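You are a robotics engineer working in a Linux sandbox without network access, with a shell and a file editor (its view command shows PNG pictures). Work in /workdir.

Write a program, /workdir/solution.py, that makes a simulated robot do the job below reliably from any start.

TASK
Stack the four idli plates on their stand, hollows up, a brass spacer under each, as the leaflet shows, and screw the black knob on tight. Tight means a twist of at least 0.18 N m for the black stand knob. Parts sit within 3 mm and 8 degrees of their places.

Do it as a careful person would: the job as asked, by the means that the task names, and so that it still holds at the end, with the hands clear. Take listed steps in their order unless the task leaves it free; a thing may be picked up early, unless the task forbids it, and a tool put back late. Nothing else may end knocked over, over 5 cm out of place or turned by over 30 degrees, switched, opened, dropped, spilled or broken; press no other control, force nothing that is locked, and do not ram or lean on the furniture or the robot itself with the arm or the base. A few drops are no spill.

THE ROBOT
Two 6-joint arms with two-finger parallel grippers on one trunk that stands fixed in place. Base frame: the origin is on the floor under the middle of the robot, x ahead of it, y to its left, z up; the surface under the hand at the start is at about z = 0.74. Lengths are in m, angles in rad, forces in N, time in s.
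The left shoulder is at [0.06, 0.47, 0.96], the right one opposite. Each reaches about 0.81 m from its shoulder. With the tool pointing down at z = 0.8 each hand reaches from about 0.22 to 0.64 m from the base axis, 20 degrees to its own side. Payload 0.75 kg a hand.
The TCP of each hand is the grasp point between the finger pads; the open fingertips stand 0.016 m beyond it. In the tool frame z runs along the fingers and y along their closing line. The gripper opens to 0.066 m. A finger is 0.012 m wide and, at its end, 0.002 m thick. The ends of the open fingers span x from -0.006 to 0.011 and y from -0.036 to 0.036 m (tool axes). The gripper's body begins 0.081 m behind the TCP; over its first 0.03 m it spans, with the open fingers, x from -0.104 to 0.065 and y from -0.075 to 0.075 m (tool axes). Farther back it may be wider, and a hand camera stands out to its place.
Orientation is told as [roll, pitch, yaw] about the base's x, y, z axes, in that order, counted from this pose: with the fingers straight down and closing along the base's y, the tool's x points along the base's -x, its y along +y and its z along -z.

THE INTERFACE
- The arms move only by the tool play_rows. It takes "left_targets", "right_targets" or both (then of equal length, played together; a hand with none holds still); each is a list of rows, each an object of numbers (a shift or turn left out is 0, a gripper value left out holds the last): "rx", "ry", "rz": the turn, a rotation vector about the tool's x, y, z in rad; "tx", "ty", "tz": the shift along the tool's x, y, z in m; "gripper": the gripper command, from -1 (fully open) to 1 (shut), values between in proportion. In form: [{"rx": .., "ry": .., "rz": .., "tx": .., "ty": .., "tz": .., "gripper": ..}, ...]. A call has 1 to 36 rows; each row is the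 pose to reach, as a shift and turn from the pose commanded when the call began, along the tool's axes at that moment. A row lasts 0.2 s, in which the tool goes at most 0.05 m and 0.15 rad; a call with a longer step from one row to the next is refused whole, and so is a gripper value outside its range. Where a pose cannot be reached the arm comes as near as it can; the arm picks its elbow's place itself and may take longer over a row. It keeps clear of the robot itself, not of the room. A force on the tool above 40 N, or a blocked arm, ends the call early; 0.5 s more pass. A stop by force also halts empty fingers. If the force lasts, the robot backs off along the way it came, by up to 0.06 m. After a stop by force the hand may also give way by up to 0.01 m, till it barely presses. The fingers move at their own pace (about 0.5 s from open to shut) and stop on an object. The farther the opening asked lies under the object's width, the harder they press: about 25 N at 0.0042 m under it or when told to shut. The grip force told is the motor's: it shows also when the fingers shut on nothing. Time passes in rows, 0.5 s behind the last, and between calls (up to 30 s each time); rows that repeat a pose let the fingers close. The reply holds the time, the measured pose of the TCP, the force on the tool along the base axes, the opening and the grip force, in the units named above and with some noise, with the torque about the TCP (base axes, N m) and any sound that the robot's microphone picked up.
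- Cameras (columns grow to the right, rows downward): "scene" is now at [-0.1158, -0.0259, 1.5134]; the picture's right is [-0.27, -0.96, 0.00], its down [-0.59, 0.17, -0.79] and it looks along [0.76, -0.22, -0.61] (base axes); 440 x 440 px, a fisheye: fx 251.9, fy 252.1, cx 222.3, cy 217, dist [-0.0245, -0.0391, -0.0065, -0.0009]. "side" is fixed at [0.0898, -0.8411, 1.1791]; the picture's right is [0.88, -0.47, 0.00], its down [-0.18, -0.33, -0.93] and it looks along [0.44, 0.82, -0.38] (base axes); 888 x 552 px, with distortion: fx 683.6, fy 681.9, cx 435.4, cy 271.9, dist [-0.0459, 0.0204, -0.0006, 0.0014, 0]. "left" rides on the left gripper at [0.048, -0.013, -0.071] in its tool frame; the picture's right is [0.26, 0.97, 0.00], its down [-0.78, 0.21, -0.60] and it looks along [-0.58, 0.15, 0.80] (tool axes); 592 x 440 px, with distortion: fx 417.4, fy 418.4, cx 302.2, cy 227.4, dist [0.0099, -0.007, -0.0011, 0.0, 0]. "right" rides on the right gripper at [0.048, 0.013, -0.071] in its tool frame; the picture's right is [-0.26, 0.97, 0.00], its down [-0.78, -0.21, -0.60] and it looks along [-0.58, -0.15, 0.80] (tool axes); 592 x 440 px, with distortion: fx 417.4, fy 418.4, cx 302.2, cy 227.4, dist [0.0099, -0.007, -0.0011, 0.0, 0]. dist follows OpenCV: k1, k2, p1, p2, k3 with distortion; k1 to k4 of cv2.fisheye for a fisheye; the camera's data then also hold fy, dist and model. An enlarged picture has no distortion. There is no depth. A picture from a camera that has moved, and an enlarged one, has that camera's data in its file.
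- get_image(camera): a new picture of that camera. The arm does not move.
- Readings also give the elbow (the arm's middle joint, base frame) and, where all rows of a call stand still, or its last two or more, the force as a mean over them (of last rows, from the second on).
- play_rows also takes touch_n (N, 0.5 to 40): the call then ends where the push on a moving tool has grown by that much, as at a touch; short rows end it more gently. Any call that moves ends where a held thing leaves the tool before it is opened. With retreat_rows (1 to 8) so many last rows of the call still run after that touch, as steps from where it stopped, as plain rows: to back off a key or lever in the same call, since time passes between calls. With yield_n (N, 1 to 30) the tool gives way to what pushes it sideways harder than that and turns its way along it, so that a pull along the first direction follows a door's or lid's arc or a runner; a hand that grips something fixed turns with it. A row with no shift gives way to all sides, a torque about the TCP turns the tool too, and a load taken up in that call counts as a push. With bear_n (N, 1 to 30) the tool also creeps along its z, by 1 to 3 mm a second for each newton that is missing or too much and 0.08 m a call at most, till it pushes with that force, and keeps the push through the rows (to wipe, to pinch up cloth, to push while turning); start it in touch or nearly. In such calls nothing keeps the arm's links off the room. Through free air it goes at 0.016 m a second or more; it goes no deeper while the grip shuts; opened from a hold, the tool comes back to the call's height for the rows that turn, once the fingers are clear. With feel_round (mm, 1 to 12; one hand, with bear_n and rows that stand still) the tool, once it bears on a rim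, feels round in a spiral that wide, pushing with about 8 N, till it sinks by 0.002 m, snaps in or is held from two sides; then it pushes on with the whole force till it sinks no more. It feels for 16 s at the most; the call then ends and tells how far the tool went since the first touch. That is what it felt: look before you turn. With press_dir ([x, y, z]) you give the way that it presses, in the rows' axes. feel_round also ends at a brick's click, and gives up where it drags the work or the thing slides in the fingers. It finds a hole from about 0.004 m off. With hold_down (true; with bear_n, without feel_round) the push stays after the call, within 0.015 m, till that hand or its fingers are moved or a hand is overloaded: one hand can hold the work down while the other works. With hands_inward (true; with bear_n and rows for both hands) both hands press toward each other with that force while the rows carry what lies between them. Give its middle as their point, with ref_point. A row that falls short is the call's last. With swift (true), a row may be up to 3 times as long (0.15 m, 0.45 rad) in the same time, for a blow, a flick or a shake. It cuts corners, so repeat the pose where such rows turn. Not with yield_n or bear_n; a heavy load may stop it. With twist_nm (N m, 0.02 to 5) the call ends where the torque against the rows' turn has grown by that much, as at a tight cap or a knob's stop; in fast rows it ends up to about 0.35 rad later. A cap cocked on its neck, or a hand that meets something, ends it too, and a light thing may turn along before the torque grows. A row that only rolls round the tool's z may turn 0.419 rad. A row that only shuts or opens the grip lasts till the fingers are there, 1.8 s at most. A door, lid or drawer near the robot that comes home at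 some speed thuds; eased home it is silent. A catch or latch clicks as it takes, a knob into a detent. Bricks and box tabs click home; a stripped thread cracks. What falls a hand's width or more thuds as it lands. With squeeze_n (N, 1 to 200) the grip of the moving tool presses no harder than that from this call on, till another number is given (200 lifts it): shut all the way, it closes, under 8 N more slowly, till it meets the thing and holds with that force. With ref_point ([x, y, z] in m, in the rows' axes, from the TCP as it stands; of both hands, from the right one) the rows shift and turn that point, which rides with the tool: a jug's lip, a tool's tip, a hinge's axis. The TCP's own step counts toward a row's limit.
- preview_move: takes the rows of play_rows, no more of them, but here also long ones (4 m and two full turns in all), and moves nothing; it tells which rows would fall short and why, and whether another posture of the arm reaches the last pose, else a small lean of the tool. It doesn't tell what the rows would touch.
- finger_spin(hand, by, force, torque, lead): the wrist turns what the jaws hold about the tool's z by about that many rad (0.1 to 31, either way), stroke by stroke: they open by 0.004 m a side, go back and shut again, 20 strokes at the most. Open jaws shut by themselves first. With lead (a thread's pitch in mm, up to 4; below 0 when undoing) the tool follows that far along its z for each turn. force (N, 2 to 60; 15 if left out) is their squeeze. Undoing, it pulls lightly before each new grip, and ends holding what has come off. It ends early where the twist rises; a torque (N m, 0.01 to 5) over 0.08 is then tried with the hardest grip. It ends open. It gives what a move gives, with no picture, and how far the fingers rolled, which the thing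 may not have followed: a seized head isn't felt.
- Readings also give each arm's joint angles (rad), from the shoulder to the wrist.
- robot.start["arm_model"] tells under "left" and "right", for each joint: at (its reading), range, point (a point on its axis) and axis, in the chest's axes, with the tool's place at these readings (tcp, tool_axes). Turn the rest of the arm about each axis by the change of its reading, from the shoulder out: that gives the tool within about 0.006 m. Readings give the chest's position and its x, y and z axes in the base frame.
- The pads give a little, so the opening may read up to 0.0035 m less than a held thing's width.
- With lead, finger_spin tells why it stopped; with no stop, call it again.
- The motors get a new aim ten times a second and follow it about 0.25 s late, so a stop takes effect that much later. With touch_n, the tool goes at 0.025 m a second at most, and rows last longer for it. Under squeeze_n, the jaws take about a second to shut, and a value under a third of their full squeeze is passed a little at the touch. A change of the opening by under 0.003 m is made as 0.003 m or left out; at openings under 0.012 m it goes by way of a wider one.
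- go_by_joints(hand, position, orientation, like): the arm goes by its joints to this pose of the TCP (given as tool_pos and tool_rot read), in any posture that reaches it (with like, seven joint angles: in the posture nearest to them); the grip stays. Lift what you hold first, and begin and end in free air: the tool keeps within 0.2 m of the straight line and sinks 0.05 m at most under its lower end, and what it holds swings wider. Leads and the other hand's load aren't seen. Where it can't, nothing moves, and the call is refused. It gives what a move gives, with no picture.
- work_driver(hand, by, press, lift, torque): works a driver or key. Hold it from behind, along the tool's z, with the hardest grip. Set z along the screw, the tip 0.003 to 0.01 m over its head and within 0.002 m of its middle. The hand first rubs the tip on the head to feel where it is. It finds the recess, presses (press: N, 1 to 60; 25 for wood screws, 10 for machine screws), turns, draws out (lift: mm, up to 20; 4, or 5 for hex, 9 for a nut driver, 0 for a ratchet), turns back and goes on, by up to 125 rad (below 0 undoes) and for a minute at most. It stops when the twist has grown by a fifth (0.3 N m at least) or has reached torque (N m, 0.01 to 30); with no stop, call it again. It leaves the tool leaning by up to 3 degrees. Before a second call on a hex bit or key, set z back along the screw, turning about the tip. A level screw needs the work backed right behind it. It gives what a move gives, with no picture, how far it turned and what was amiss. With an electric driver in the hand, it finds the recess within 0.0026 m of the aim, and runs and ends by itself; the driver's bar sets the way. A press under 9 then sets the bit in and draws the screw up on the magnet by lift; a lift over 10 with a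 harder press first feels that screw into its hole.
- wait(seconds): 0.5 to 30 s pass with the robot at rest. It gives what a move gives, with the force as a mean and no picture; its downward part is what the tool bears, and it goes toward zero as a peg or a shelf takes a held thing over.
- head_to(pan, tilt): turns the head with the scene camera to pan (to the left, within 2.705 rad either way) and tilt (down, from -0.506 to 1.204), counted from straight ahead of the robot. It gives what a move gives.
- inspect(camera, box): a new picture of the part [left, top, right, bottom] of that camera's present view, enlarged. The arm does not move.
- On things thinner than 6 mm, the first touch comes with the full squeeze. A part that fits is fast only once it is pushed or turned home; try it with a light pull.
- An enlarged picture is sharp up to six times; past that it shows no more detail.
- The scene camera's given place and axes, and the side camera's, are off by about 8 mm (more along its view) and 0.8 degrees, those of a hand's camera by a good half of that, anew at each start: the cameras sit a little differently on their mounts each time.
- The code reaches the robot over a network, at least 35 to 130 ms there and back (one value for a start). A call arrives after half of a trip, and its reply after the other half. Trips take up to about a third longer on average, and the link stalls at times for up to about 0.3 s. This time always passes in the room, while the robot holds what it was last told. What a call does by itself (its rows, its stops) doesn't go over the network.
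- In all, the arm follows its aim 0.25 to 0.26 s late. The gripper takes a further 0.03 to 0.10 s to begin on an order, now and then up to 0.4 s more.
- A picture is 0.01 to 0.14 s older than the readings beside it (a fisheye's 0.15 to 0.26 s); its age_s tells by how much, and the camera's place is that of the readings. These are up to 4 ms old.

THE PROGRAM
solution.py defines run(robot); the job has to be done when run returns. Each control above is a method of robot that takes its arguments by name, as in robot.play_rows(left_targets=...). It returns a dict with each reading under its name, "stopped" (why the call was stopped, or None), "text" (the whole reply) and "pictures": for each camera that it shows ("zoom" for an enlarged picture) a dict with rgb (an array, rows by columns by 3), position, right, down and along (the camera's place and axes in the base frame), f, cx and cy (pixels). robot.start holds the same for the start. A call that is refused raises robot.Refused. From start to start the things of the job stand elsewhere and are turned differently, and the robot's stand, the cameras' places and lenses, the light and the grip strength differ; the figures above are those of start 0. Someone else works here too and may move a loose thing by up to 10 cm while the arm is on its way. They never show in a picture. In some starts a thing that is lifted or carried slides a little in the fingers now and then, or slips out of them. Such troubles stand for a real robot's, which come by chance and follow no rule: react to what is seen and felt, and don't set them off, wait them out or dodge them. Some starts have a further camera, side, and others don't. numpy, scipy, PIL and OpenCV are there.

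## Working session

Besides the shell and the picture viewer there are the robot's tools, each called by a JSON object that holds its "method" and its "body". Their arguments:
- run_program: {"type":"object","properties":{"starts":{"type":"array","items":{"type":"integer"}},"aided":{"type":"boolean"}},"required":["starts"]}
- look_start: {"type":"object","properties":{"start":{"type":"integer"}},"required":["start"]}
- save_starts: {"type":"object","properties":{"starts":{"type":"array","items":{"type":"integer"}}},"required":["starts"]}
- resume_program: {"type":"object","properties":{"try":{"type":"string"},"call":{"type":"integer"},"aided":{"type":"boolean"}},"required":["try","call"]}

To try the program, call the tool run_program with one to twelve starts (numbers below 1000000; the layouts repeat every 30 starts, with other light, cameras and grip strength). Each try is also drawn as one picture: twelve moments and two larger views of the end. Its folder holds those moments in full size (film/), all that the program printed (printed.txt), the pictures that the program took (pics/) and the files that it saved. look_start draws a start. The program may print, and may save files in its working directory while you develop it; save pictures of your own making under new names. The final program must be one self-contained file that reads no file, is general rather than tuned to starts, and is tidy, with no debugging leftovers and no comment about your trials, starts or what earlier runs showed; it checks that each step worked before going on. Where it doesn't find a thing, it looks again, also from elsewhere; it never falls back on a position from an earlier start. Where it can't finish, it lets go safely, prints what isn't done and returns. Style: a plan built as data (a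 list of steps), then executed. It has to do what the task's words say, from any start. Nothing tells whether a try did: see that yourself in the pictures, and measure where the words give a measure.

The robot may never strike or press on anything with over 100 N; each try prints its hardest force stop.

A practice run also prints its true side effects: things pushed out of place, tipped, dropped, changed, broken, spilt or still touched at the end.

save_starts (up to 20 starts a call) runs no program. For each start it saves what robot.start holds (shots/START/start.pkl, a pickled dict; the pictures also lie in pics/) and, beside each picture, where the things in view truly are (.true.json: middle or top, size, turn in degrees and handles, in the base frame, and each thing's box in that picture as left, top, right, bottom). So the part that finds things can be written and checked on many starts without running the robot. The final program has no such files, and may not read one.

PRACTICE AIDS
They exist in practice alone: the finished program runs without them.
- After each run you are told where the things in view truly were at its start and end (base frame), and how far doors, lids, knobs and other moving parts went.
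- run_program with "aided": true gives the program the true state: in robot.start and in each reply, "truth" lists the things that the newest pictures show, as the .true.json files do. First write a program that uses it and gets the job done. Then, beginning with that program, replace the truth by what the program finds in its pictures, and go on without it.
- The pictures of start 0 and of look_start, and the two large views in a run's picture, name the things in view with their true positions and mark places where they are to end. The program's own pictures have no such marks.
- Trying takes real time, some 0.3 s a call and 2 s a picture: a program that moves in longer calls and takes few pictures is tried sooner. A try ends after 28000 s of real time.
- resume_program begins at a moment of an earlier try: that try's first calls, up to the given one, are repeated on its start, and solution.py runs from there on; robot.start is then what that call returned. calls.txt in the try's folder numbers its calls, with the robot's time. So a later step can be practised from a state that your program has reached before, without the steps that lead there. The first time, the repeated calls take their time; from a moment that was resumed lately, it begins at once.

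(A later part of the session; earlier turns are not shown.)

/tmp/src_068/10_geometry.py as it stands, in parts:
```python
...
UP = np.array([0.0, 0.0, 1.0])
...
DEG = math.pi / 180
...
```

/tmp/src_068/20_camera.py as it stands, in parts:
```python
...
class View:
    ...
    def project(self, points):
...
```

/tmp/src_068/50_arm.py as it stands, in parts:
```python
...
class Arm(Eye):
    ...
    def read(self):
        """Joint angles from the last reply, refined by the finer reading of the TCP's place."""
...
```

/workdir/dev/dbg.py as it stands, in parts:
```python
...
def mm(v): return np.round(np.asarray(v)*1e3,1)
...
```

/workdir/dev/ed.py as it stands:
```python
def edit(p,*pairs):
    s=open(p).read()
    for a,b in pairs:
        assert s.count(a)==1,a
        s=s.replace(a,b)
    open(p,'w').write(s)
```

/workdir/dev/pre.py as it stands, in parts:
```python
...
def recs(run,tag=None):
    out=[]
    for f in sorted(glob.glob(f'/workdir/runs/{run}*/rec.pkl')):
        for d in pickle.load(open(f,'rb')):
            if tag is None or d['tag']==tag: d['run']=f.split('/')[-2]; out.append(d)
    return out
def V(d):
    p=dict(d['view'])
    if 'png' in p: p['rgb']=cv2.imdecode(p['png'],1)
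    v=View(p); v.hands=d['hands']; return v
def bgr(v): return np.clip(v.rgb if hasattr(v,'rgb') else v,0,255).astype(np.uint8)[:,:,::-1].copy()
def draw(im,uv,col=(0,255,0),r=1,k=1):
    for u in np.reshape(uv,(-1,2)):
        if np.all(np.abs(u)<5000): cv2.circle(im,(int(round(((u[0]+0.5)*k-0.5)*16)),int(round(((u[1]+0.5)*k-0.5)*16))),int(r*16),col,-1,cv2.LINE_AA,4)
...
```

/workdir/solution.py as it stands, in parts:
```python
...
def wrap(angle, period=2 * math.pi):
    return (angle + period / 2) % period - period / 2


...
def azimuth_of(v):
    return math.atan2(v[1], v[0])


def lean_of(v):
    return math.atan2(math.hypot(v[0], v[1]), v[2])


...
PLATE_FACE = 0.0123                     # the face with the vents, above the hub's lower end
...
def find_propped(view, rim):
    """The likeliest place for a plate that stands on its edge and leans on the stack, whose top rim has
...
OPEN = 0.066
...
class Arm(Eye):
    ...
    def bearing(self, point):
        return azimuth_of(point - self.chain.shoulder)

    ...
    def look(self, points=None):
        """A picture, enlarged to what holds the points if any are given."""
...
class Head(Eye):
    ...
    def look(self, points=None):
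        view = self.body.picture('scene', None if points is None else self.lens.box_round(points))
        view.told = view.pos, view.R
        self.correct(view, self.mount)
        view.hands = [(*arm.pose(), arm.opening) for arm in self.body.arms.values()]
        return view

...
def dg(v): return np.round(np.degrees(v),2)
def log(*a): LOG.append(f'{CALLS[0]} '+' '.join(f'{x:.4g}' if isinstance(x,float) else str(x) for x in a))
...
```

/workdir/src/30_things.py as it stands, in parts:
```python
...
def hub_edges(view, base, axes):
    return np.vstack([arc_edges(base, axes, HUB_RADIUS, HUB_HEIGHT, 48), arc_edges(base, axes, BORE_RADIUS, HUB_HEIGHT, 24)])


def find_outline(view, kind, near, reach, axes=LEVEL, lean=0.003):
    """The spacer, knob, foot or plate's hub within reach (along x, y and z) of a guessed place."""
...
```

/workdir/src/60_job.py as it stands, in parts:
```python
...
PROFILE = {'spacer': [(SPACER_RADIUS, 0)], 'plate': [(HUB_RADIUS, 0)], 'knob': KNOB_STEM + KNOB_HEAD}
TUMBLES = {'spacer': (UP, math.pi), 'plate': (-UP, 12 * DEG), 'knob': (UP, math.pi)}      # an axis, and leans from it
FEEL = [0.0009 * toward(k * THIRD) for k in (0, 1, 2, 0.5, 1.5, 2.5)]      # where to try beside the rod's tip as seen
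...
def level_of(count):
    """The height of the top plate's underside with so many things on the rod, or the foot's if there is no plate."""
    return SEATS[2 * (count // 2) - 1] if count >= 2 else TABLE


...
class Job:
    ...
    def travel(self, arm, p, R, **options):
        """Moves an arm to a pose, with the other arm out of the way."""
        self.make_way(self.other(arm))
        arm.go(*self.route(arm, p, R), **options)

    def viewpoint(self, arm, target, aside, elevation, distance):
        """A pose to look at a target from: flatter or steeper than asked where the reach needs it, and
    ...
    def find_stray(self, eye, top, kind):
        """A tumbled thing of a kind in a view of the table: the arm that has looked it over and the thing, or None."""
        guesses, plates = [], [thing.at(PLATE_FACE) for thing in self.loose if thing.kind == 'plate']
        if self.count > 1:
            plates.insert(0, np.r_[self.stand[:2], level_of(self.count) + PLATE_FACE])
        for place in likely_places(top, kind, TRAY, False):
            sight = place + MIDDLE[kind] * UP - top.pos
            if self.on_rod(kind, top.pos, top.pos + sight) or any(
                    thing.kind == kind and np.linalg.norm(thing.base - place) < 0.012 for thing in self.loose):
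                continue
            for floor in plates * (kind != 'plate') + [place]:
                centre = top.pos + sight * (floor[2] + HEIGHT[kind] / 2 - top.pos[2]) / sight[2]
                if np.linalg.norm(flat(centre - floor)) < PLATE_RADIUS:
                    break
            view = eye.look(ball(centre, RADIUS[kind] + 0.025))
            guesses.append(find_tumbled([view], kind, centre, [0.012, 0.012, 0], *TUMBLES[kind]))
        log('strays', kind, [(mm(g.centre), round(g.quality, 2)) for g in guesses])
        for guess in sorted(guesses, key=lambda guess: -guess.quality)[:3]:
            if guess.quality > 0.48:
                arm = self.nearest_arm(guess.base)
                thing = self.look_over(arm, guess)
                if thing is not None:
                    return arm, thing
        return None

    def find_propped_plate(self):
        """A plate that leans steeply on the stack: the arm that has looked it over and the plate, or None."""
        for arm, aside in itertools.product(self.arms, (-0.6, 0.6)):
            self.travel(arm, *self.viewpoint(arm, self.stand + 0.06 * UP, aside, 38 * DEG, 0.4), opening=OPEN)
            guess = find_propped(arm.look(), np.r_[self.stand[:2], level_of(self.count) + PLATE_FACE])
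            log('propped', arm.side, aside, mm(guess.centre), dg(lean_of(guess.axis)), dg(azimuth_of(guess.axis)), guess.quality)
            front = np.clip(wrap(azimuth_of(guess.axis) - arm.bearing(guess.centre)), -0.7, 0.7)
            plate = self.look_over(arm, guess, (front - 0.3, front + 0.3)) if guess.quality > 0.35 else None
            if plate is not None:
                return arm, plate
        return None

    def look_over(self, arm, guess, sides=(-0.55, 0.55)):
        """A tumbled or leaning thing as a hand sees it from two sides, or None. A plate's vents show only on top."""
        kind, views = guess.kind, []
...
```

View /tmp/m.png

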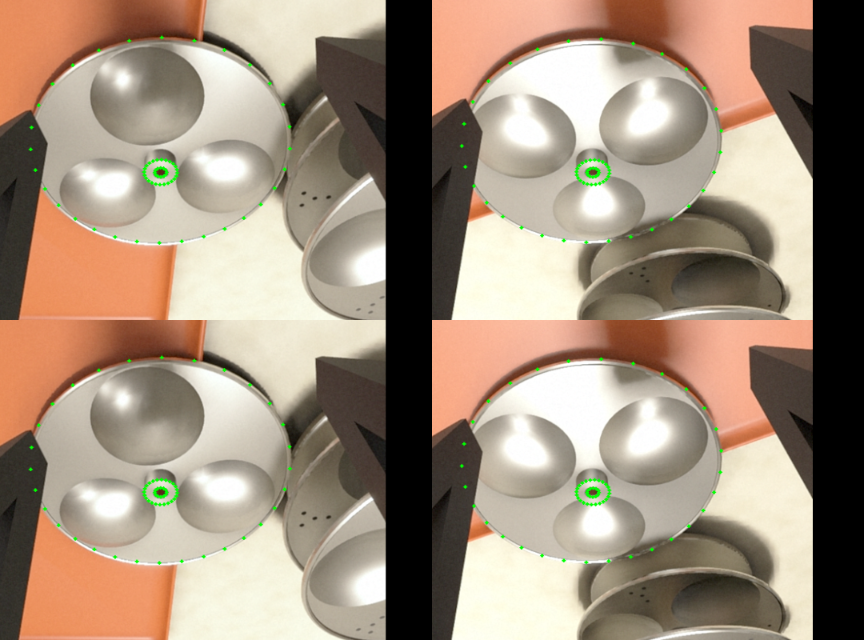

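```bash
cd /workdir; awk '$1>=548 && $1<=551 || $1>=581 && $1<=584' runs/073_start130/log.txt | cut -c1-150; python3 - <<'E'
import sys; sys.path.insert(0,'dev')
from ed import edit
edit('src/60_job.py',
("            if guess.quality > 0.48:\n","            if guess.quality > (0.4 if kind == 'plate' else 0.48):\n"),
("'plate': (-UP, 12 * DEG)","'plate': (-UP, 18 * DEG)"))
E
cat > /tmp/t1.py <<'E'
exec(open('/workdir/dev/pre.py').read())
A=recs('073_start130')
ims=[]
for d in A:
    if d['tag']=='look_closely' and (549<=d['call']<=551 or 582<=d['call']<=584):
        v=V(d); g=d['loc']['thing']; t=find_outline(v,'plate',g['base'],[0.005,0.005,0.002],g['axes']); print(mm(t.base-g['base']),t.quality)
        im=bgr(v); draw(im,v.project(hub_edges(v,t.base,t.axes)[:,:3]),r=1.5); draw(im,v.project(hub_edges(v,g['base'],g['axes'])[:,:3]),(0,0,255),r=1.5); ims.append(im)
cv2.imwrite('/tmp/m.png',cv2.resize(np.hstack(ims),None,fx=0.8,fy=0.8))
E
python3 /tmp/t1.py
```

```text
548 looked over [ 394.3 -197.2  756.5] 179.2 90 0.55727863
548 across 0.6083 24.18 -29.23
550 close [-3.9  4.4  1.6] 0.2222 0.74
550 TROUBLE the plate is not before the fingers
581 looked over [ 394.6 -197.   756.2] 179.2 90 0.56326437
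581 across 1.119 24.17 -79.25
583 close [ 0.2  0.1 -0.8] 0.625 0.74
[-3.9  4.4  1.6] 0.2222222222222222
[ 0.2  0.1 -0.8] 0.625
```

View /tmp/m.png

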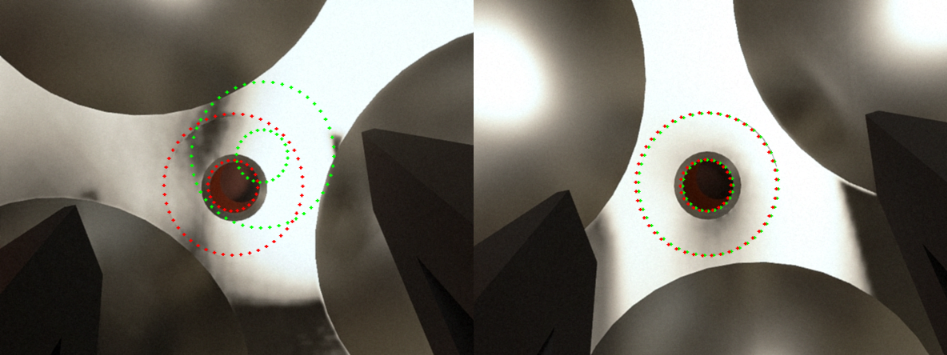

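```bash
cd /workdir; python3 - <<'E'
import sys; sys.path.insert(0,'dev')
from ed import edit
edit('src/60_job.py',
('''            self.travel(arm, *self.viewpoint(arm, self.stand + 0.06 * UP, aside, 38 * DEG, 0.4), opening=OPEN)
            guess = find_propped(arm.look(), np.r_[self.stand[:2], level_of(self.count) + PLATE_FACE])
            log('propped', arm.side, aside, mm(guess.centre), dg(lean_of(guess.axis)), dg(azimuth_of(guess.axis)), guess.quality)
            front = np.clip(wrap(azimuth_of(guess.axis) - arm.bearing(guess.centre)), -0.7, 0.7)
            plate = self.look_over(arm, guess, (front - 0.3, front + 0.3)) if guess.quality > 0.35 else None
            if plate is not None:
                return arm, plate
''','''            try:
                self.travel(arm, *self.viewpoint(arm, self.stand + 0.06 * UP, aside, 38 * DEG, 0.4), opening=OPEN)
                guess = find_propped(arm.look(), np.r_[self.stand[:2], level_of(self.count) + PLATE_FACE])
                log('propped', arm.side, aside, mm(guess.centre), dg(lean_of(guess.axis)), dg(azimuth_of(guess.axis)), guess.quality)
                front = np.clip(wrap(azimuth_of(guess.axis) - arm.bearing(guess.centre)), -0.7, 0.7)
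                plate = self.look_over(arm, guess, (front - 0.3, front + 0.3)) if guess.quality > 0.35 else None
                if plate is not None:
                    return arm, plate
            except Trouble as trouble:
                print(f'One side of the stack could not be looked at: {trouble}')
'''))
E
cat dev/final.py; python3 dev/final.py; cp -r src /tmp/src_074; wc -l solution.py; grep -n "log(\|truth\|open(\|pickle\|start [0-9]\|mm(\|dg(" solution.py | head; awk 'length>130' solution.py | wc -l; python3 -m pyflakes solution.py 2>&1 | head; head -20 solution.py
```

```text
import glob,re,ast
out=[]
for f in sorted(glob.glob('/workdir/src/*.py')):
    for l in open(f):
        if re.match(r'\s*(if [^:]*: )?log\(',l): continue
        out.append(l)
s=''.join(out).rstrip('\n')+'\n'
ast.parse(s)
open('/workdir/solution.py','w').write(s)
print(len(s.splitlines()),'lines')
1990 lines
1990 solution.py
106:        self.tones = np.log(self.rgb + 40)
107:        self.grey = np.log(self.rgb.mean(2) + 40)
296:    G = cv2.GaussianBlur(np.log(image.mean(2) + 40), (0, 0), sigma)
571:    grey = np.log(view.flattened(tip, half, res, ways.T)[0].mean(2) + 40)
0
python3.13: No module named pyflakes
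"""Stacks four idli plates on their stand, a brass spacer under each, and screws the knob tight.

The head's camera finds the parts, and the hands' cameras guide each grip and each landing on the rod.
The steps are listed in PLAN, at the end. Each one checks its own result; after trouble the robot sets
down what it holds, looks the table over again and starts that step afresh.
"""
import itertools
import math

import cv2
import numpy as np
from scipy.ndimage import gaussian_filter1d
from scipy.spatial.transform import Rotation

# ---------------------------------------------------------------- geometry

UP = np.array([0.0, 0.0, 1.0])
LEVEL = np.eye(3)
THIRD = 2 * math.pi / 3
DEG = math.pi / 180
```

{"method": "run_program", "body": {"starts": [132,133,134,135,136,137,138,139,150,156], "aided": false}}

```text
start 132: the program ran to its end; ended at 660 s after 614 calls; force stops 0; side effects: none; picture: runs/074_start132/film.png
truly, at the start (base frame, m): idli stand foot middle [0.438, -0.038, 0.83], turned 90.0 degrees; brass spacer middle [0.297, 0.106, 0.751], turned -87.0 degrees; idli plate middle [0.329, 0.244, 0.755], turned -87.0 degrees; brass spacer middle [0.291, -0.274, 0.751], turned -92.0 degrees; idli plate middle [0.324, -0.413, 0.755], turned -67.0 degrees; brass spacer middle [0.356, 0.108, 0.751], turned -87.0 degrees; idli plate middle [0.506, 0.18, 0.755], turned -37.0 degrees; brass spacer middle [0.351, -0.277, 0.751], turned -92.0 degrees; idli plate middle [0.501, -0.348, 0.755], turned -17.0 degrees; black stand knob middle [0.469, -0.495, 0.758], turned 157.0 degrees; orange drying tray middle [0.412, -0.374, 0.746], turned -92.0 degrees; green drying tray middle [0.417, 0.206, 0.746], turned -87.0 degrees
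truly, at the end (base frame, m): idli stand foot middle [0.379, -0.043, 0.83], turned 75.0 degrees; brass spacer middle [0.379, -0.042, 0.839], turned -54.0 degrees; idli plate middle [0.38, -0.043, 0.858], turned 132.0 degrees; brass spacer middle [0.379, -0.043, 0.763], turned -46.0 degrees; idli plate middle [0.38, -0.043, 0.782], turned 13.0 degrees; brass spacer middle [0.379, -0.043, 0.877], turned -72.0 degrees; idli plate middle [0.379, -0.043, 0.896], turned -48.0 degrees; brass spacer middle [0.379, -0.042, 0.801], turned -36.0 degrees; idli plate middle [0.379, -0.043, 0.82], turned -48.0 degrees; black stand knob middle [0.379, -0.043, 0.922], turned -98.0 degrees; orange drying tray middle [0.412, -0.374, 0.746], turned -92.0 degrees; green drying tray middle [0.417, 0.206, 0.746], turned -87.0 degrees; yellow napkin middle [0.611, -0.659, 0.746], its own corners [[0.537, -0.658, 0.741], [0.434, -0.754, 0.742], [0.621, -0.597, 0.742], [0.805, -0.593, 0.749]], 54% lying open
The knob is tight: the wrist read 0.40 N m.
Done.

start 133: the program ran to its end; ended at 657 s after 576 calls; force stops 0; side effects: none; picture: runs/074_start133/film.png
truly, at the start (base frame, m): idli stand foot middle [0.393, -0.025, 0.83], turned -77.0 degrees; brass spacer middle [0.284, 0.205, 0.751], turned -98.0 degrees; idli plate middle [0.343, 0.335, 0.755], turned -98.0 degrees; brass spacer middle [0.295, -0.225, 0.751], turned -90.0 degrees; idli plate middle [0.334, -0.362, 0.755], turned -65.0 degrees; brass spacer middle [0.344, 0.196, 0.751], turned -98.0 degrees; idli plate middle [0.505, 0.239, 0.755], turned -48.0 degrees; brass spacer middle [0.355, -0.225, 0.751], turned -90.0 degrees; idli plate middle [0.508, -0.29, 0.755], turned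 -15.0 degrees; black stand knob middle [0.489, -0.493, 0.754], turned -85.0 degrees; orange drying tray middle [0.42, -0.32, 0.746], turned -90.0 degrees; green drying tray middle [0.422, 0.281, 0.746], turned -98.0 degrees; idli stand leaflet middle [0.73, -0.02, 0.873], turned -90.0 degrees
truly, at the end (base frame, m): idli stand foot middle [0.378, -0.058, 0.83], turned 19.0 degrees; brass spacer middle [0.378, -0.058, 0.839], turned 39.0 degrees; idli plate middle [0.379, -0.058, 0.858], turned -8.0 degrees; brass spacer middle [0.378, -0.059, 0.763], turned 64.0 degrees; idli plate middle [0.378, -0.059, 0.782], turned 113.0 degrees; brass spacer middle [0.378, -0.059, 0.877], turned 18.0 degrees; idli plate middle [0.379, -0.058, 0.896], turned 51.0 degrees; brass spacer middle [0.377, -0.058, 0.801], turned 59.0 degrees; idli plate middle [0.377, -0.058, 0.82], turned 53.0 degrees; black stand knob middle [0.378, -0.058, 0.922], turned 137.0 degrees; orange drying tray middle [0.42, -0.32, 0.746], turned -90.0 degrees; green drying tray middle [0.422, 0.281, 0.746], turned -98.0 degrees; yellow napkin middle [0.611, -0.61, 0.746], its own corners [[0.536, -0.608, 0.741], [0.434, -0.704, 0.742], [0.621, -0.548, 0.742], [0.805, -0.543, 0.749]], 54% lying open
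The knob is tight: the wrist read 0.39 N m.
Done.

start 134: the program ran to its end; ended at 726 s after 652 calls; force stops 0; side effects: none; picture: runs/074_start134/film.png
truly, at the start (base frame, m): idli stand foot middle [0.419, -0.101, 0.83], turned -77.0 degrees; brass spacer middle [0.326, 0.17, 0.751], turned -92.0 degrees; idli plate middle [0.369, 0.306, 0.755], turned -92.0 degrees; brass spacer middle [0.342, -0.276, 0.751], turned -92.0 degrees; idli plate middle [0.376, -0.415, 0.755], turned -67.0 degrees; brass spacer middle [0.386, 0.168, 0.751], turned -92.0 degrees; idli plate middle [0.541, 0.229, 0.755], turned -42.0 degrees; brass spacer middle [0.402, -0.279, 0.751], turned -92.0 degrees; idli plate middle [0.552, -0.35, 0.755], turned -17.0 degrees; black stand knob middle [0.514, -0.476, 0.758], turned -92.0 degrees; green drying tray middle [0.454, 0.261, 0.746], turned -92.0 degrees; orange drying tray middle [0.463, -0.376, 0.746], turned -92.0 degrees
truly, at the end (base frame, m): idli stand foot middle [0.367, -0.051, 0.83], turned 138.0 degrees; brass spacer middle [0.368, -0.05, 0.839], turned 148.0 degrees; idli plate middle [0.368, -0.051, 0.858], turned 107.0 degrees; brass spacer middle [0.367, -0.051, 0.763], turned -162.0 degrees; idli plate middle [0.367, -0.051, 0.782], turned -132.0 degrees; brass spacer middle [0.368, -0.051, 0.877], turned 143.0 degrees; idli plate middle [0.368, -0.051, 0.896], turned 166.0 degrees; brass spacer middle [0.368, -0.05, 0.801], turned -175.0 degrees; idli plate middle [0.368, -0.05, 0.82], turned -70.0 degrees; black stand knob middle [0.367, -0.051, 0.922], turned -120.0 degrees; orange drying tray middle [0.463, -0.376, 0.746], turned -92.0 degrees; green drying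 tray middle [0.454, 0.261, 0.746], turned -92.0 degrees
Trouble in the step "put plate 2 on the rod": stopped in row 5 (right hand): the held thing left the tool; the commanded pose is now the measured one
Trouble in the step "put plate 2 on the rod": stopped in row 5 (right hand): the held thing left the tool; the commanded pose is now the measured one
The knob is tight: the wrist read 0.37 N m.
Done.

start 135: the program ran to its end; ended at 666 s after 578 calls; force stops 0; side effects: none; picture: runs/074_start135/film.png
truly, at the start (base frame, m): idli stand foot middle [0.447, 0.126, 0.83], turned 61.0 degrees; brass spacer middle [0.279, 0.312, 0.751], turned -93.0 degrees; idli plate middle [0.327, 0.447, 0.755], turned -93.0 degrees; brass spacer middle [0.287, -0.127, 0.751], turned -86.0 degrees; idli plate middle [0.335, -0.261, 0.755], turned -61.0 degrees; brass spacer middle [0.339, 0.309, 0.751], turned -93.0 degrees; idli plate middle [0.496, 0.364, 0.755], turned -43.0 degrees; brass spacer middle [0.321, -0.109, 0.751], turned 39.0 degrees; idli plate middle [0.504, -0.178, 0.755], turned -11.0 degrees; black stand knob middle [0.479, -0.308, 0.758], turned -86.0 degrees; green drying tray middle [0.41, 0.4, 0.746], turned -93.0 degrees; orange drying tray middle [0.418, -0.214, 0.746], turned -86.0 degrees; idli stand leaflet middle [0.727, 0.099, 0.873], turned -89.0 degrees
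truly, at the end (base frame, m): idli stand foot middle [0.319, 0.01, 0.83], turned -77.0 degrees; brass spacer middle [0.318, 0.009, 0.839], turned -180.0 degrees; idli plate middle [0.318, 0.009, 0.858], turned 115.0 degrees; brass spacer middle [0.318, 0.01, 0.763], turned -166.0 degrees; idli plate middle [0.318, 0.01, 0.782], turned -126.0 degrees; brass spacer middle [0.318, 0.01, 0.877], turned 141.0 degrees; idli plate middle [0.318, 0.009, 0.896], turned 173.0 degrees; brass spacer middle [0.318, 0.009, 0.801], turned -130.0 degrees; idli plate middle [0.318, 0.01, 0.82], turned -66.0 degrees; black stand knob middle [0.319, 0.01, 0.922], turned -108.0 degrees; green drying tray middle [0.41, 0.4, 0.746], turned -93.0 degrees; orange drying tray middle [0.418, -0.214, 0.746], turned -86.0 degrees; yellow napkin middle [0.611, -0.509, 0.746], its own corners [[0.537, -0.508, 0.741], [0.434, -0.604, 0.742], [0.621, -0.447, 0.742], [0.805, -0.443, 0.749]], 54% lying open
Trouble in the step "put plate 3 on the rod": stopped in row 5 (left hand): the held thing left the tool; the commanded pose is now the measured one
The knob is tight: the wrist read 0.37 N m.
Done.

start 136: the program ran to its end; ended at 642 s after 544 calls; force stops 0; side effects: none; picture: runs/074_start136/film.png
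truly, at the start (base frame, m): idli stand foot middle [0.489, 0.042, 0.83], turned -9.0 degrees; brass spacer middle [0.281, 0.218, 0.751], turned -93.0 degrees; idli plate middle [0.327, 0.353, 0.755], turned -93.0 degrees; brass spacer middle [0.295, -0.225, 0.751], turned -90.0 degrees; idli plate middle [0.334, -0.362, 0.755], turned -65.0 degrees; brass spacer middle [0.341, 0.215, 0.751], turned -93.0 degrees; idli plate middle [0.497, 0.272, 0.755], turned -43.0 degrees; brass spacer middle [0.355, -0.225, 0.751], turned -90.0 degrees; idli plate middle [0.508, -0.29, 0.755], turned -15.0 degrees; black stand knob middle [0.475, -0.418, 0.758], turned -90.0 degrees; green drying tray middle [0.411, 0.306, 0.746], turned -93.0 degrees; orange drying tray middle [0.42, -0.32, 0.746], turned -90.0 degrees
truly, at the end (base frame, m): idli stand foot middle [0.364, -0.061, 0.83], turned -76.0 degrees; brass spacer middle [0.364, -0.061, 0.839], turned -121.0 degrees; idli plate middle [0.365, -0.061, 0.858], turned 69.0 degrees; brass spacer middle [0.364, -0.062, 0.763], turned -100.0 degrees; idli plate middle [0.364, -0.062, 0.782], turned -50.0 degrees; brass spacer middle [0.364, -0.061, 0.877], turned -138.0 degrees; idli plate middle [0.365, -0.061, 0.896], turned -111.0 degrees; brass spacer middle [0.365, -0.062, 0.801], turned -94.0 degrees; idli plate middle [0.365, -0.061, 0.82], turned -110.0 degrees; black stand knob middle [0.364, -0.061, 0.922], turned -46.0 degrees; orange drying tray middle [0.42, -0.32, 0.746], turned -90.0 degrees; green drying tray middle [0.41, 0.306, 0.746], turned -93.0 degrees; yellow napkin middle [0.611, -0.61, 0.746], its own corners [[0.536, -0.608, 0.741], [0.434, -0.704, 0.742], [0.621, -0.548, 0.742], [0.805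, -0.543, 0.749]], 54% lying open
The knob is tight: the wrist read 0.39 N m.
Done.

start 137: the program ran to its end; ended at 631 s after 592 calls; force stops 0; side effects: none; picture: runs/074_start137/film.png
truly, at the start (base frame, m): idli stand foot middle [0.462, 0.01, 0.83], turned 36.0 degrees; brass spacer middle [0.33, 0.191, 0.751], turned -90.0 degrees; idli plate middle [0.369, 0.328, 0.755], turned -90.0 degrees; brass spacer middle [0.345, -0.175, 0.751], turned -90.0 degrees; idli plate middle [0.384, -0.312, 0.755], turned -65.0 degrees; brass spacer middle [0.39, 0.191, 0.751], turned -90.0 degrees; idli plate middle [0.543, 0.256, 0.755], turned -40.0 degrees; brass spacer middle [0.405, -0.175, 0.751], turned -90.0 degrees; idli plate middle [0.558, -0.24, 0.755], turned -15.0 degrees; black stand knob middle [0.525, -0.368, 0.758], turned -90.0 degrees; green drying tray middle [0.455, 0.286, 0.746], turned -90.0 degrees; orange drying tray middle [0.47, -0.27, 0.746], turned -90.0 degrees; idli stand leaflet middle [0.783, -0.051, 0.873], turned -94.0 degrees
truly, at the end (base frame, m): idli stand foot middle [0.338, -0.035, 0.83], turned -2.0 degrees; brass spacer middle [0.338, -0.035, 0.839], turned -103.0 degrees; idli plate middle [0.338, -0.035, 0.858], turned 87.0 degrees; brass spacer middle [0.338, -0.035, 0.763], turned -78.0 degrees; idli plate middle [0.338, -0.035, 0.782], turned -32.0 degrees; brass spacer middle [0.338, -0.035, 0.877], turned -123.0 degrees; idli plate middle [0.338, -0.034, 0.896], turned -93.0 degrees; brass spacer middle [0.337, -0.035, 0.801], turned -83.0 degrees; idli plate middle [0.337, -0.035, 0.82], turned 27.0 degrees; black stand knob middle [0.338, -0.035, 0.922], turned -21.0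 degrees; green drying tray middle [0.455, 0.286, 0.746], turned -90.0 degrees; orange drying tray middle [0.47, -0.27, 0.746], turned -90.0 degrees
The knob is tight: the wrist read 0.43 N m.
Done.

start 138: the program ran to its end; ended at 654 s after 608 calls; force stops 0; side effects: none; picture: runs/074_start138/film.png
truly, at the start (base frame, m): idli stand foot middle [0.534, 0.015, 0.83], turned -57.0 degrees; brass spacer middle [0.33, 0.244, 0.751], turned -89.0 degrees; idli plate middle [0.367, 0.381, 0.755], turned -89.0 degrees; brass spacer middle [0.344, -0.164, 0.751], turned 31.0 degrees; idli plate middle [0.384, -0.312, 0.755], turned -65.0 degrees; brass spacer middle [0.39, 0.245, 0.751], turned -89.0 degrees; idli plate middle [0.542, 0.312, 0.755], turned -39.0 degrees; brass spacer middle [0.389, -0.178, 0.751], turned -15.0 degrees; idli plate middle [0.558, -0.24, 0.755], turned -15.0 degrees; black stand knob middle [0.529, -0.429, 0.754], turned 11.0 degrees; green drying tray middle [0.454, 0.341, 0.746], turned -89.0 degrees; orange drying tray middle [0.47, -0.27, 0.746], turned -90.0 degrees
truly, at the end (base frame, m): idli stand foot middle [0.348, -0.036, 0.83], turned 129.0 degrees; brass spacer middle [0.348, -0.037, 0.839], turned 127.0 degrees; idli plate middle [0.348, -0.037, 0.858], turned -46.0 degrees; brass spacer middle [0.348, -0.036, 0.763], turned -83.0 degrees; idli plate middle [0.349, -0.036, 0.782], turned -168.0 degrees; brass spacer middle [0.348, -0.036, 0.877], turned 111.0 degrees; idli plate middle [0.348, -0.037, 0.896], turned 130.0 degrees; brass spacer middle [0.349, -0.036, 0.801], turned -138.0 degrees; idli plate middle [0.348, -0.036, 0.82], turned -108.0 degrees; black stand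 knob middle [0.348, -0.036, 0.922], turned -45.0 degrees; green drying tray middle [0.454, 0.341, 0.746], turned -89.0 degrees; orange drying tray middle [0.47, -0.27, 0.746], turned -90.0 degrees
Trouble in the step "put spacer 1 on the rod": the spacer is not before the fingers
The knob is tight: the wrist read 0.43 N m.
Done.

start 139: the program ran to its end; ended at 677 s after 602 calls; force stops 0; side effects: none; picture: runs/074_start139/film.png
truly, at the start (base frame, m): idli stand foot middle [0.549, 0.01, 0.83], turned 74.0 degrees; brass spacer middle [0.331, 0.21, 0.751], turned -91.0 degrees; idli plate middle [0.372, 0.346, 0.755], turned -91.0 degrees; brass spacer middle [0.338, -0.158, 0.751], turned -88.0 degrees; idli plate middle [0.383, -0.294, 0.755], turned -63.0 degrees; brass spacer middle [0.391, 0.209, 0.751], turned -91.0 degrees; idli plate middle [0.545, 0.272, 0.755], turned -41.0 degrees; brass spacer middle [0.383, -0.159, 0.751], turned 48.0 degrees; idli plate middle [0.554, -0.214, 0.755], turned -13.0 degrees; black stand knob middle [0.526, -0.344, 0.758], turned -88.0 degrees; green drying tray middle [0.457, 0.303, 0.746], turned -91.0 degrees; orange drying tray middle [0.467, -0.248, 0.746], turned -88.0 degrees
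truly, at the end (base frame, m): idli stand foot middle [0.324, -0.028, 0.83], turned -153.0 degrees; brass spacer middle [0.325, -0.028, 0.839], turned 74.0 degrees; idli plate middle [0.324, -0.028, 0.858], turned -116.0 degrees; brass spacer middle [0.325, -0.028, 0.763], turned 94.0 degrees; idli plate middle [0.325, -0.028, 0.782], turned 124.0 degrees; brass spacer middle [0.324, -0.028, 0.877], turned -21.0 degrees; idli plate middle [0.325, -0.028, 0.896], turned 63.0 degrees; brass spacer middle [0.324, -0.027, 0.801], turned -126.0 degrees; idli plate middle [0.325, -0.028, 0.82], turned -174.0 degrees; black stand knob middle [0.324, -0.028, 0.922], turned 157.0 degrees; green drying tray middle [0.457, 0.303, 0.746], turned -91.0 degrees; orange drying tray middle [0.467, -0.248, 0.746], turned -88.0 degrees
The knob is tight: the wrist read 0.38 N m.
Done.

start 150: the program ran to its end; ended at 692 s after 590 calls; force stops 0; side effects: none; picture: runs/074_start150/film.png
truly, at the start (base frame, m): idli stand foot middle [0.461, 0.003, 0.83], turned 43.0 degrees; brass spacer middle [0.402, 0.192, 0.751], turned -91.0 degrees; idli plate middle [0.443, 0.329, 0.755], turned -91.0 degrees; brass spacer middle [0.389, -0.234, 0.751], turned -92.0 degrees; idli plate middle [0.423, -0.373, 0.755], turned -67.0 degrees; brass spacer middle [0.462, 0.192, 0.751], turned -91.0 degrees; idli plate middle [0.636, 0.313, 0.755], turned -178.0 degrees; brass spacer middle [0.436, -0.224, 0.751], turned 87.0 degrees; idli plate middle [0.6, -0.308, 0.755], turned -17.0 degrees; black stand knob middle [0.575, -0.446, 0.758], turned 173.0 degrees; orange drying tray middle [0.51, -0.334, 0.746], turned -92.0 degrees
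truly, at the end (base frame, m): idli stand foot middle [0.366, -0.056, 0.83], turned -142.0 degrees; brass spacer middle [0.365, -0.056, 0.839], turned 102.0 degrees; idli plate middle [0.365, -0.056, 0.858], turned 63.0 degrees; brass spacer middle [0.366, -0.056, 0.763], turned 139.0 degrees; idli plate middle [0.366, -0.056, 0.782], turned -176.0 degrees; brass spacer middle [0.366, -0.056, 0.877], turned 90.0 degrees; idli plate middle [0.365, -0.056, 0.896], turned 2.0 degrees; brass spacer middle [0.366, -0.056, 0.801], turned -51.0 degrees; idli plate middle [0.366, -0.056, 0.82], turned -116.0 degrees; black stand knob middle [0.366, -0.056, 0.922], turned 104.0 degrees; orange drying tray middle [0.51, -0.334, 0.746], turned -92.0 degrees; green drying tray middle [0.528, 0.285, 0.746], turned -91.0 degrees
The knob is tight: the wrist read 0.41 N m.
Done.

start 156: the program ran to its end; ended at 631 s after 565 calls; force stops 0; side effects: none; picture: runs/074_start156/film.png
truly, at the start (base frame, m): idli stand foot middle [0.519, 0.027, 0.83], turned 1.0 degrees; brass spacer middle [0.43, 0.244, 0.751], turned -89.0 degrees; idli plate middle [0.467, 0.382, 0.755], turned -89.0 degrees; brass spacer middle [0.445, -0.175, 0.751], turned -14.0 degrees; idli plate middle [0.476, -0.313, 0.755], turned -60.0 degrees; brass spacer middle [0.49, 0.245, 0.751], turned -89.0 degrees; idli plate middle [0.642, 0.313, 0.755], turned -39.0 degrees; brass spacer middle [0.494, -0.166, 0.751], turned 77.0 degrees; idli plate middle [0.644, -0.227, 0.755], turned -10.0 degrees; black stand knob middle [0.621, -0.357, 0.758], turned -85.0 degrees; orange drying tray middle [0.559, -0.264, 0.746], turned -85.0 degrees; green drying tray middle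 [0.553, 0.341, 0.746], turned -89.0 degrees
truly, at the end (base frame, m): idli stand foot middle [0.42, -0.06, 0.83], turned -173.0 degrees; brass spacer middle [0.42, -0.06, 0.839], turned 113.0 degrees; idli plate middle [0.42, -0.06, 0.858], turned -57.0 degrees; brass spacer middle [0.421, -0.061, 0.763], turned 156.0 degrees; idli plate middle [0.42, -0.061, 0.782], turned -177.0 degrees; brass spacer middle [0.42, -0.06, 0.877], turned 40.0 degrees; idli plate middle [0.42, -0.06, 0.896], turned 122.0 degrees; brass spacer middle [0.421, -0.06, 0.801], turned -100.0 degrees; idli plate middle [0.42, -0.06, 0.82], turned -119.0 degrees; black stand knob middle [0.42, -0.06, 0.922], turned -154.0 degrees; green drying tray middle [0.553, 0.341, 0.746], turned -89.0 degrees; orange drying tray middle [0.559, -0.264, 0.746], turned -85.0 degrees
The knob is tight: the wrist read 0.40 N m.
Done.
```

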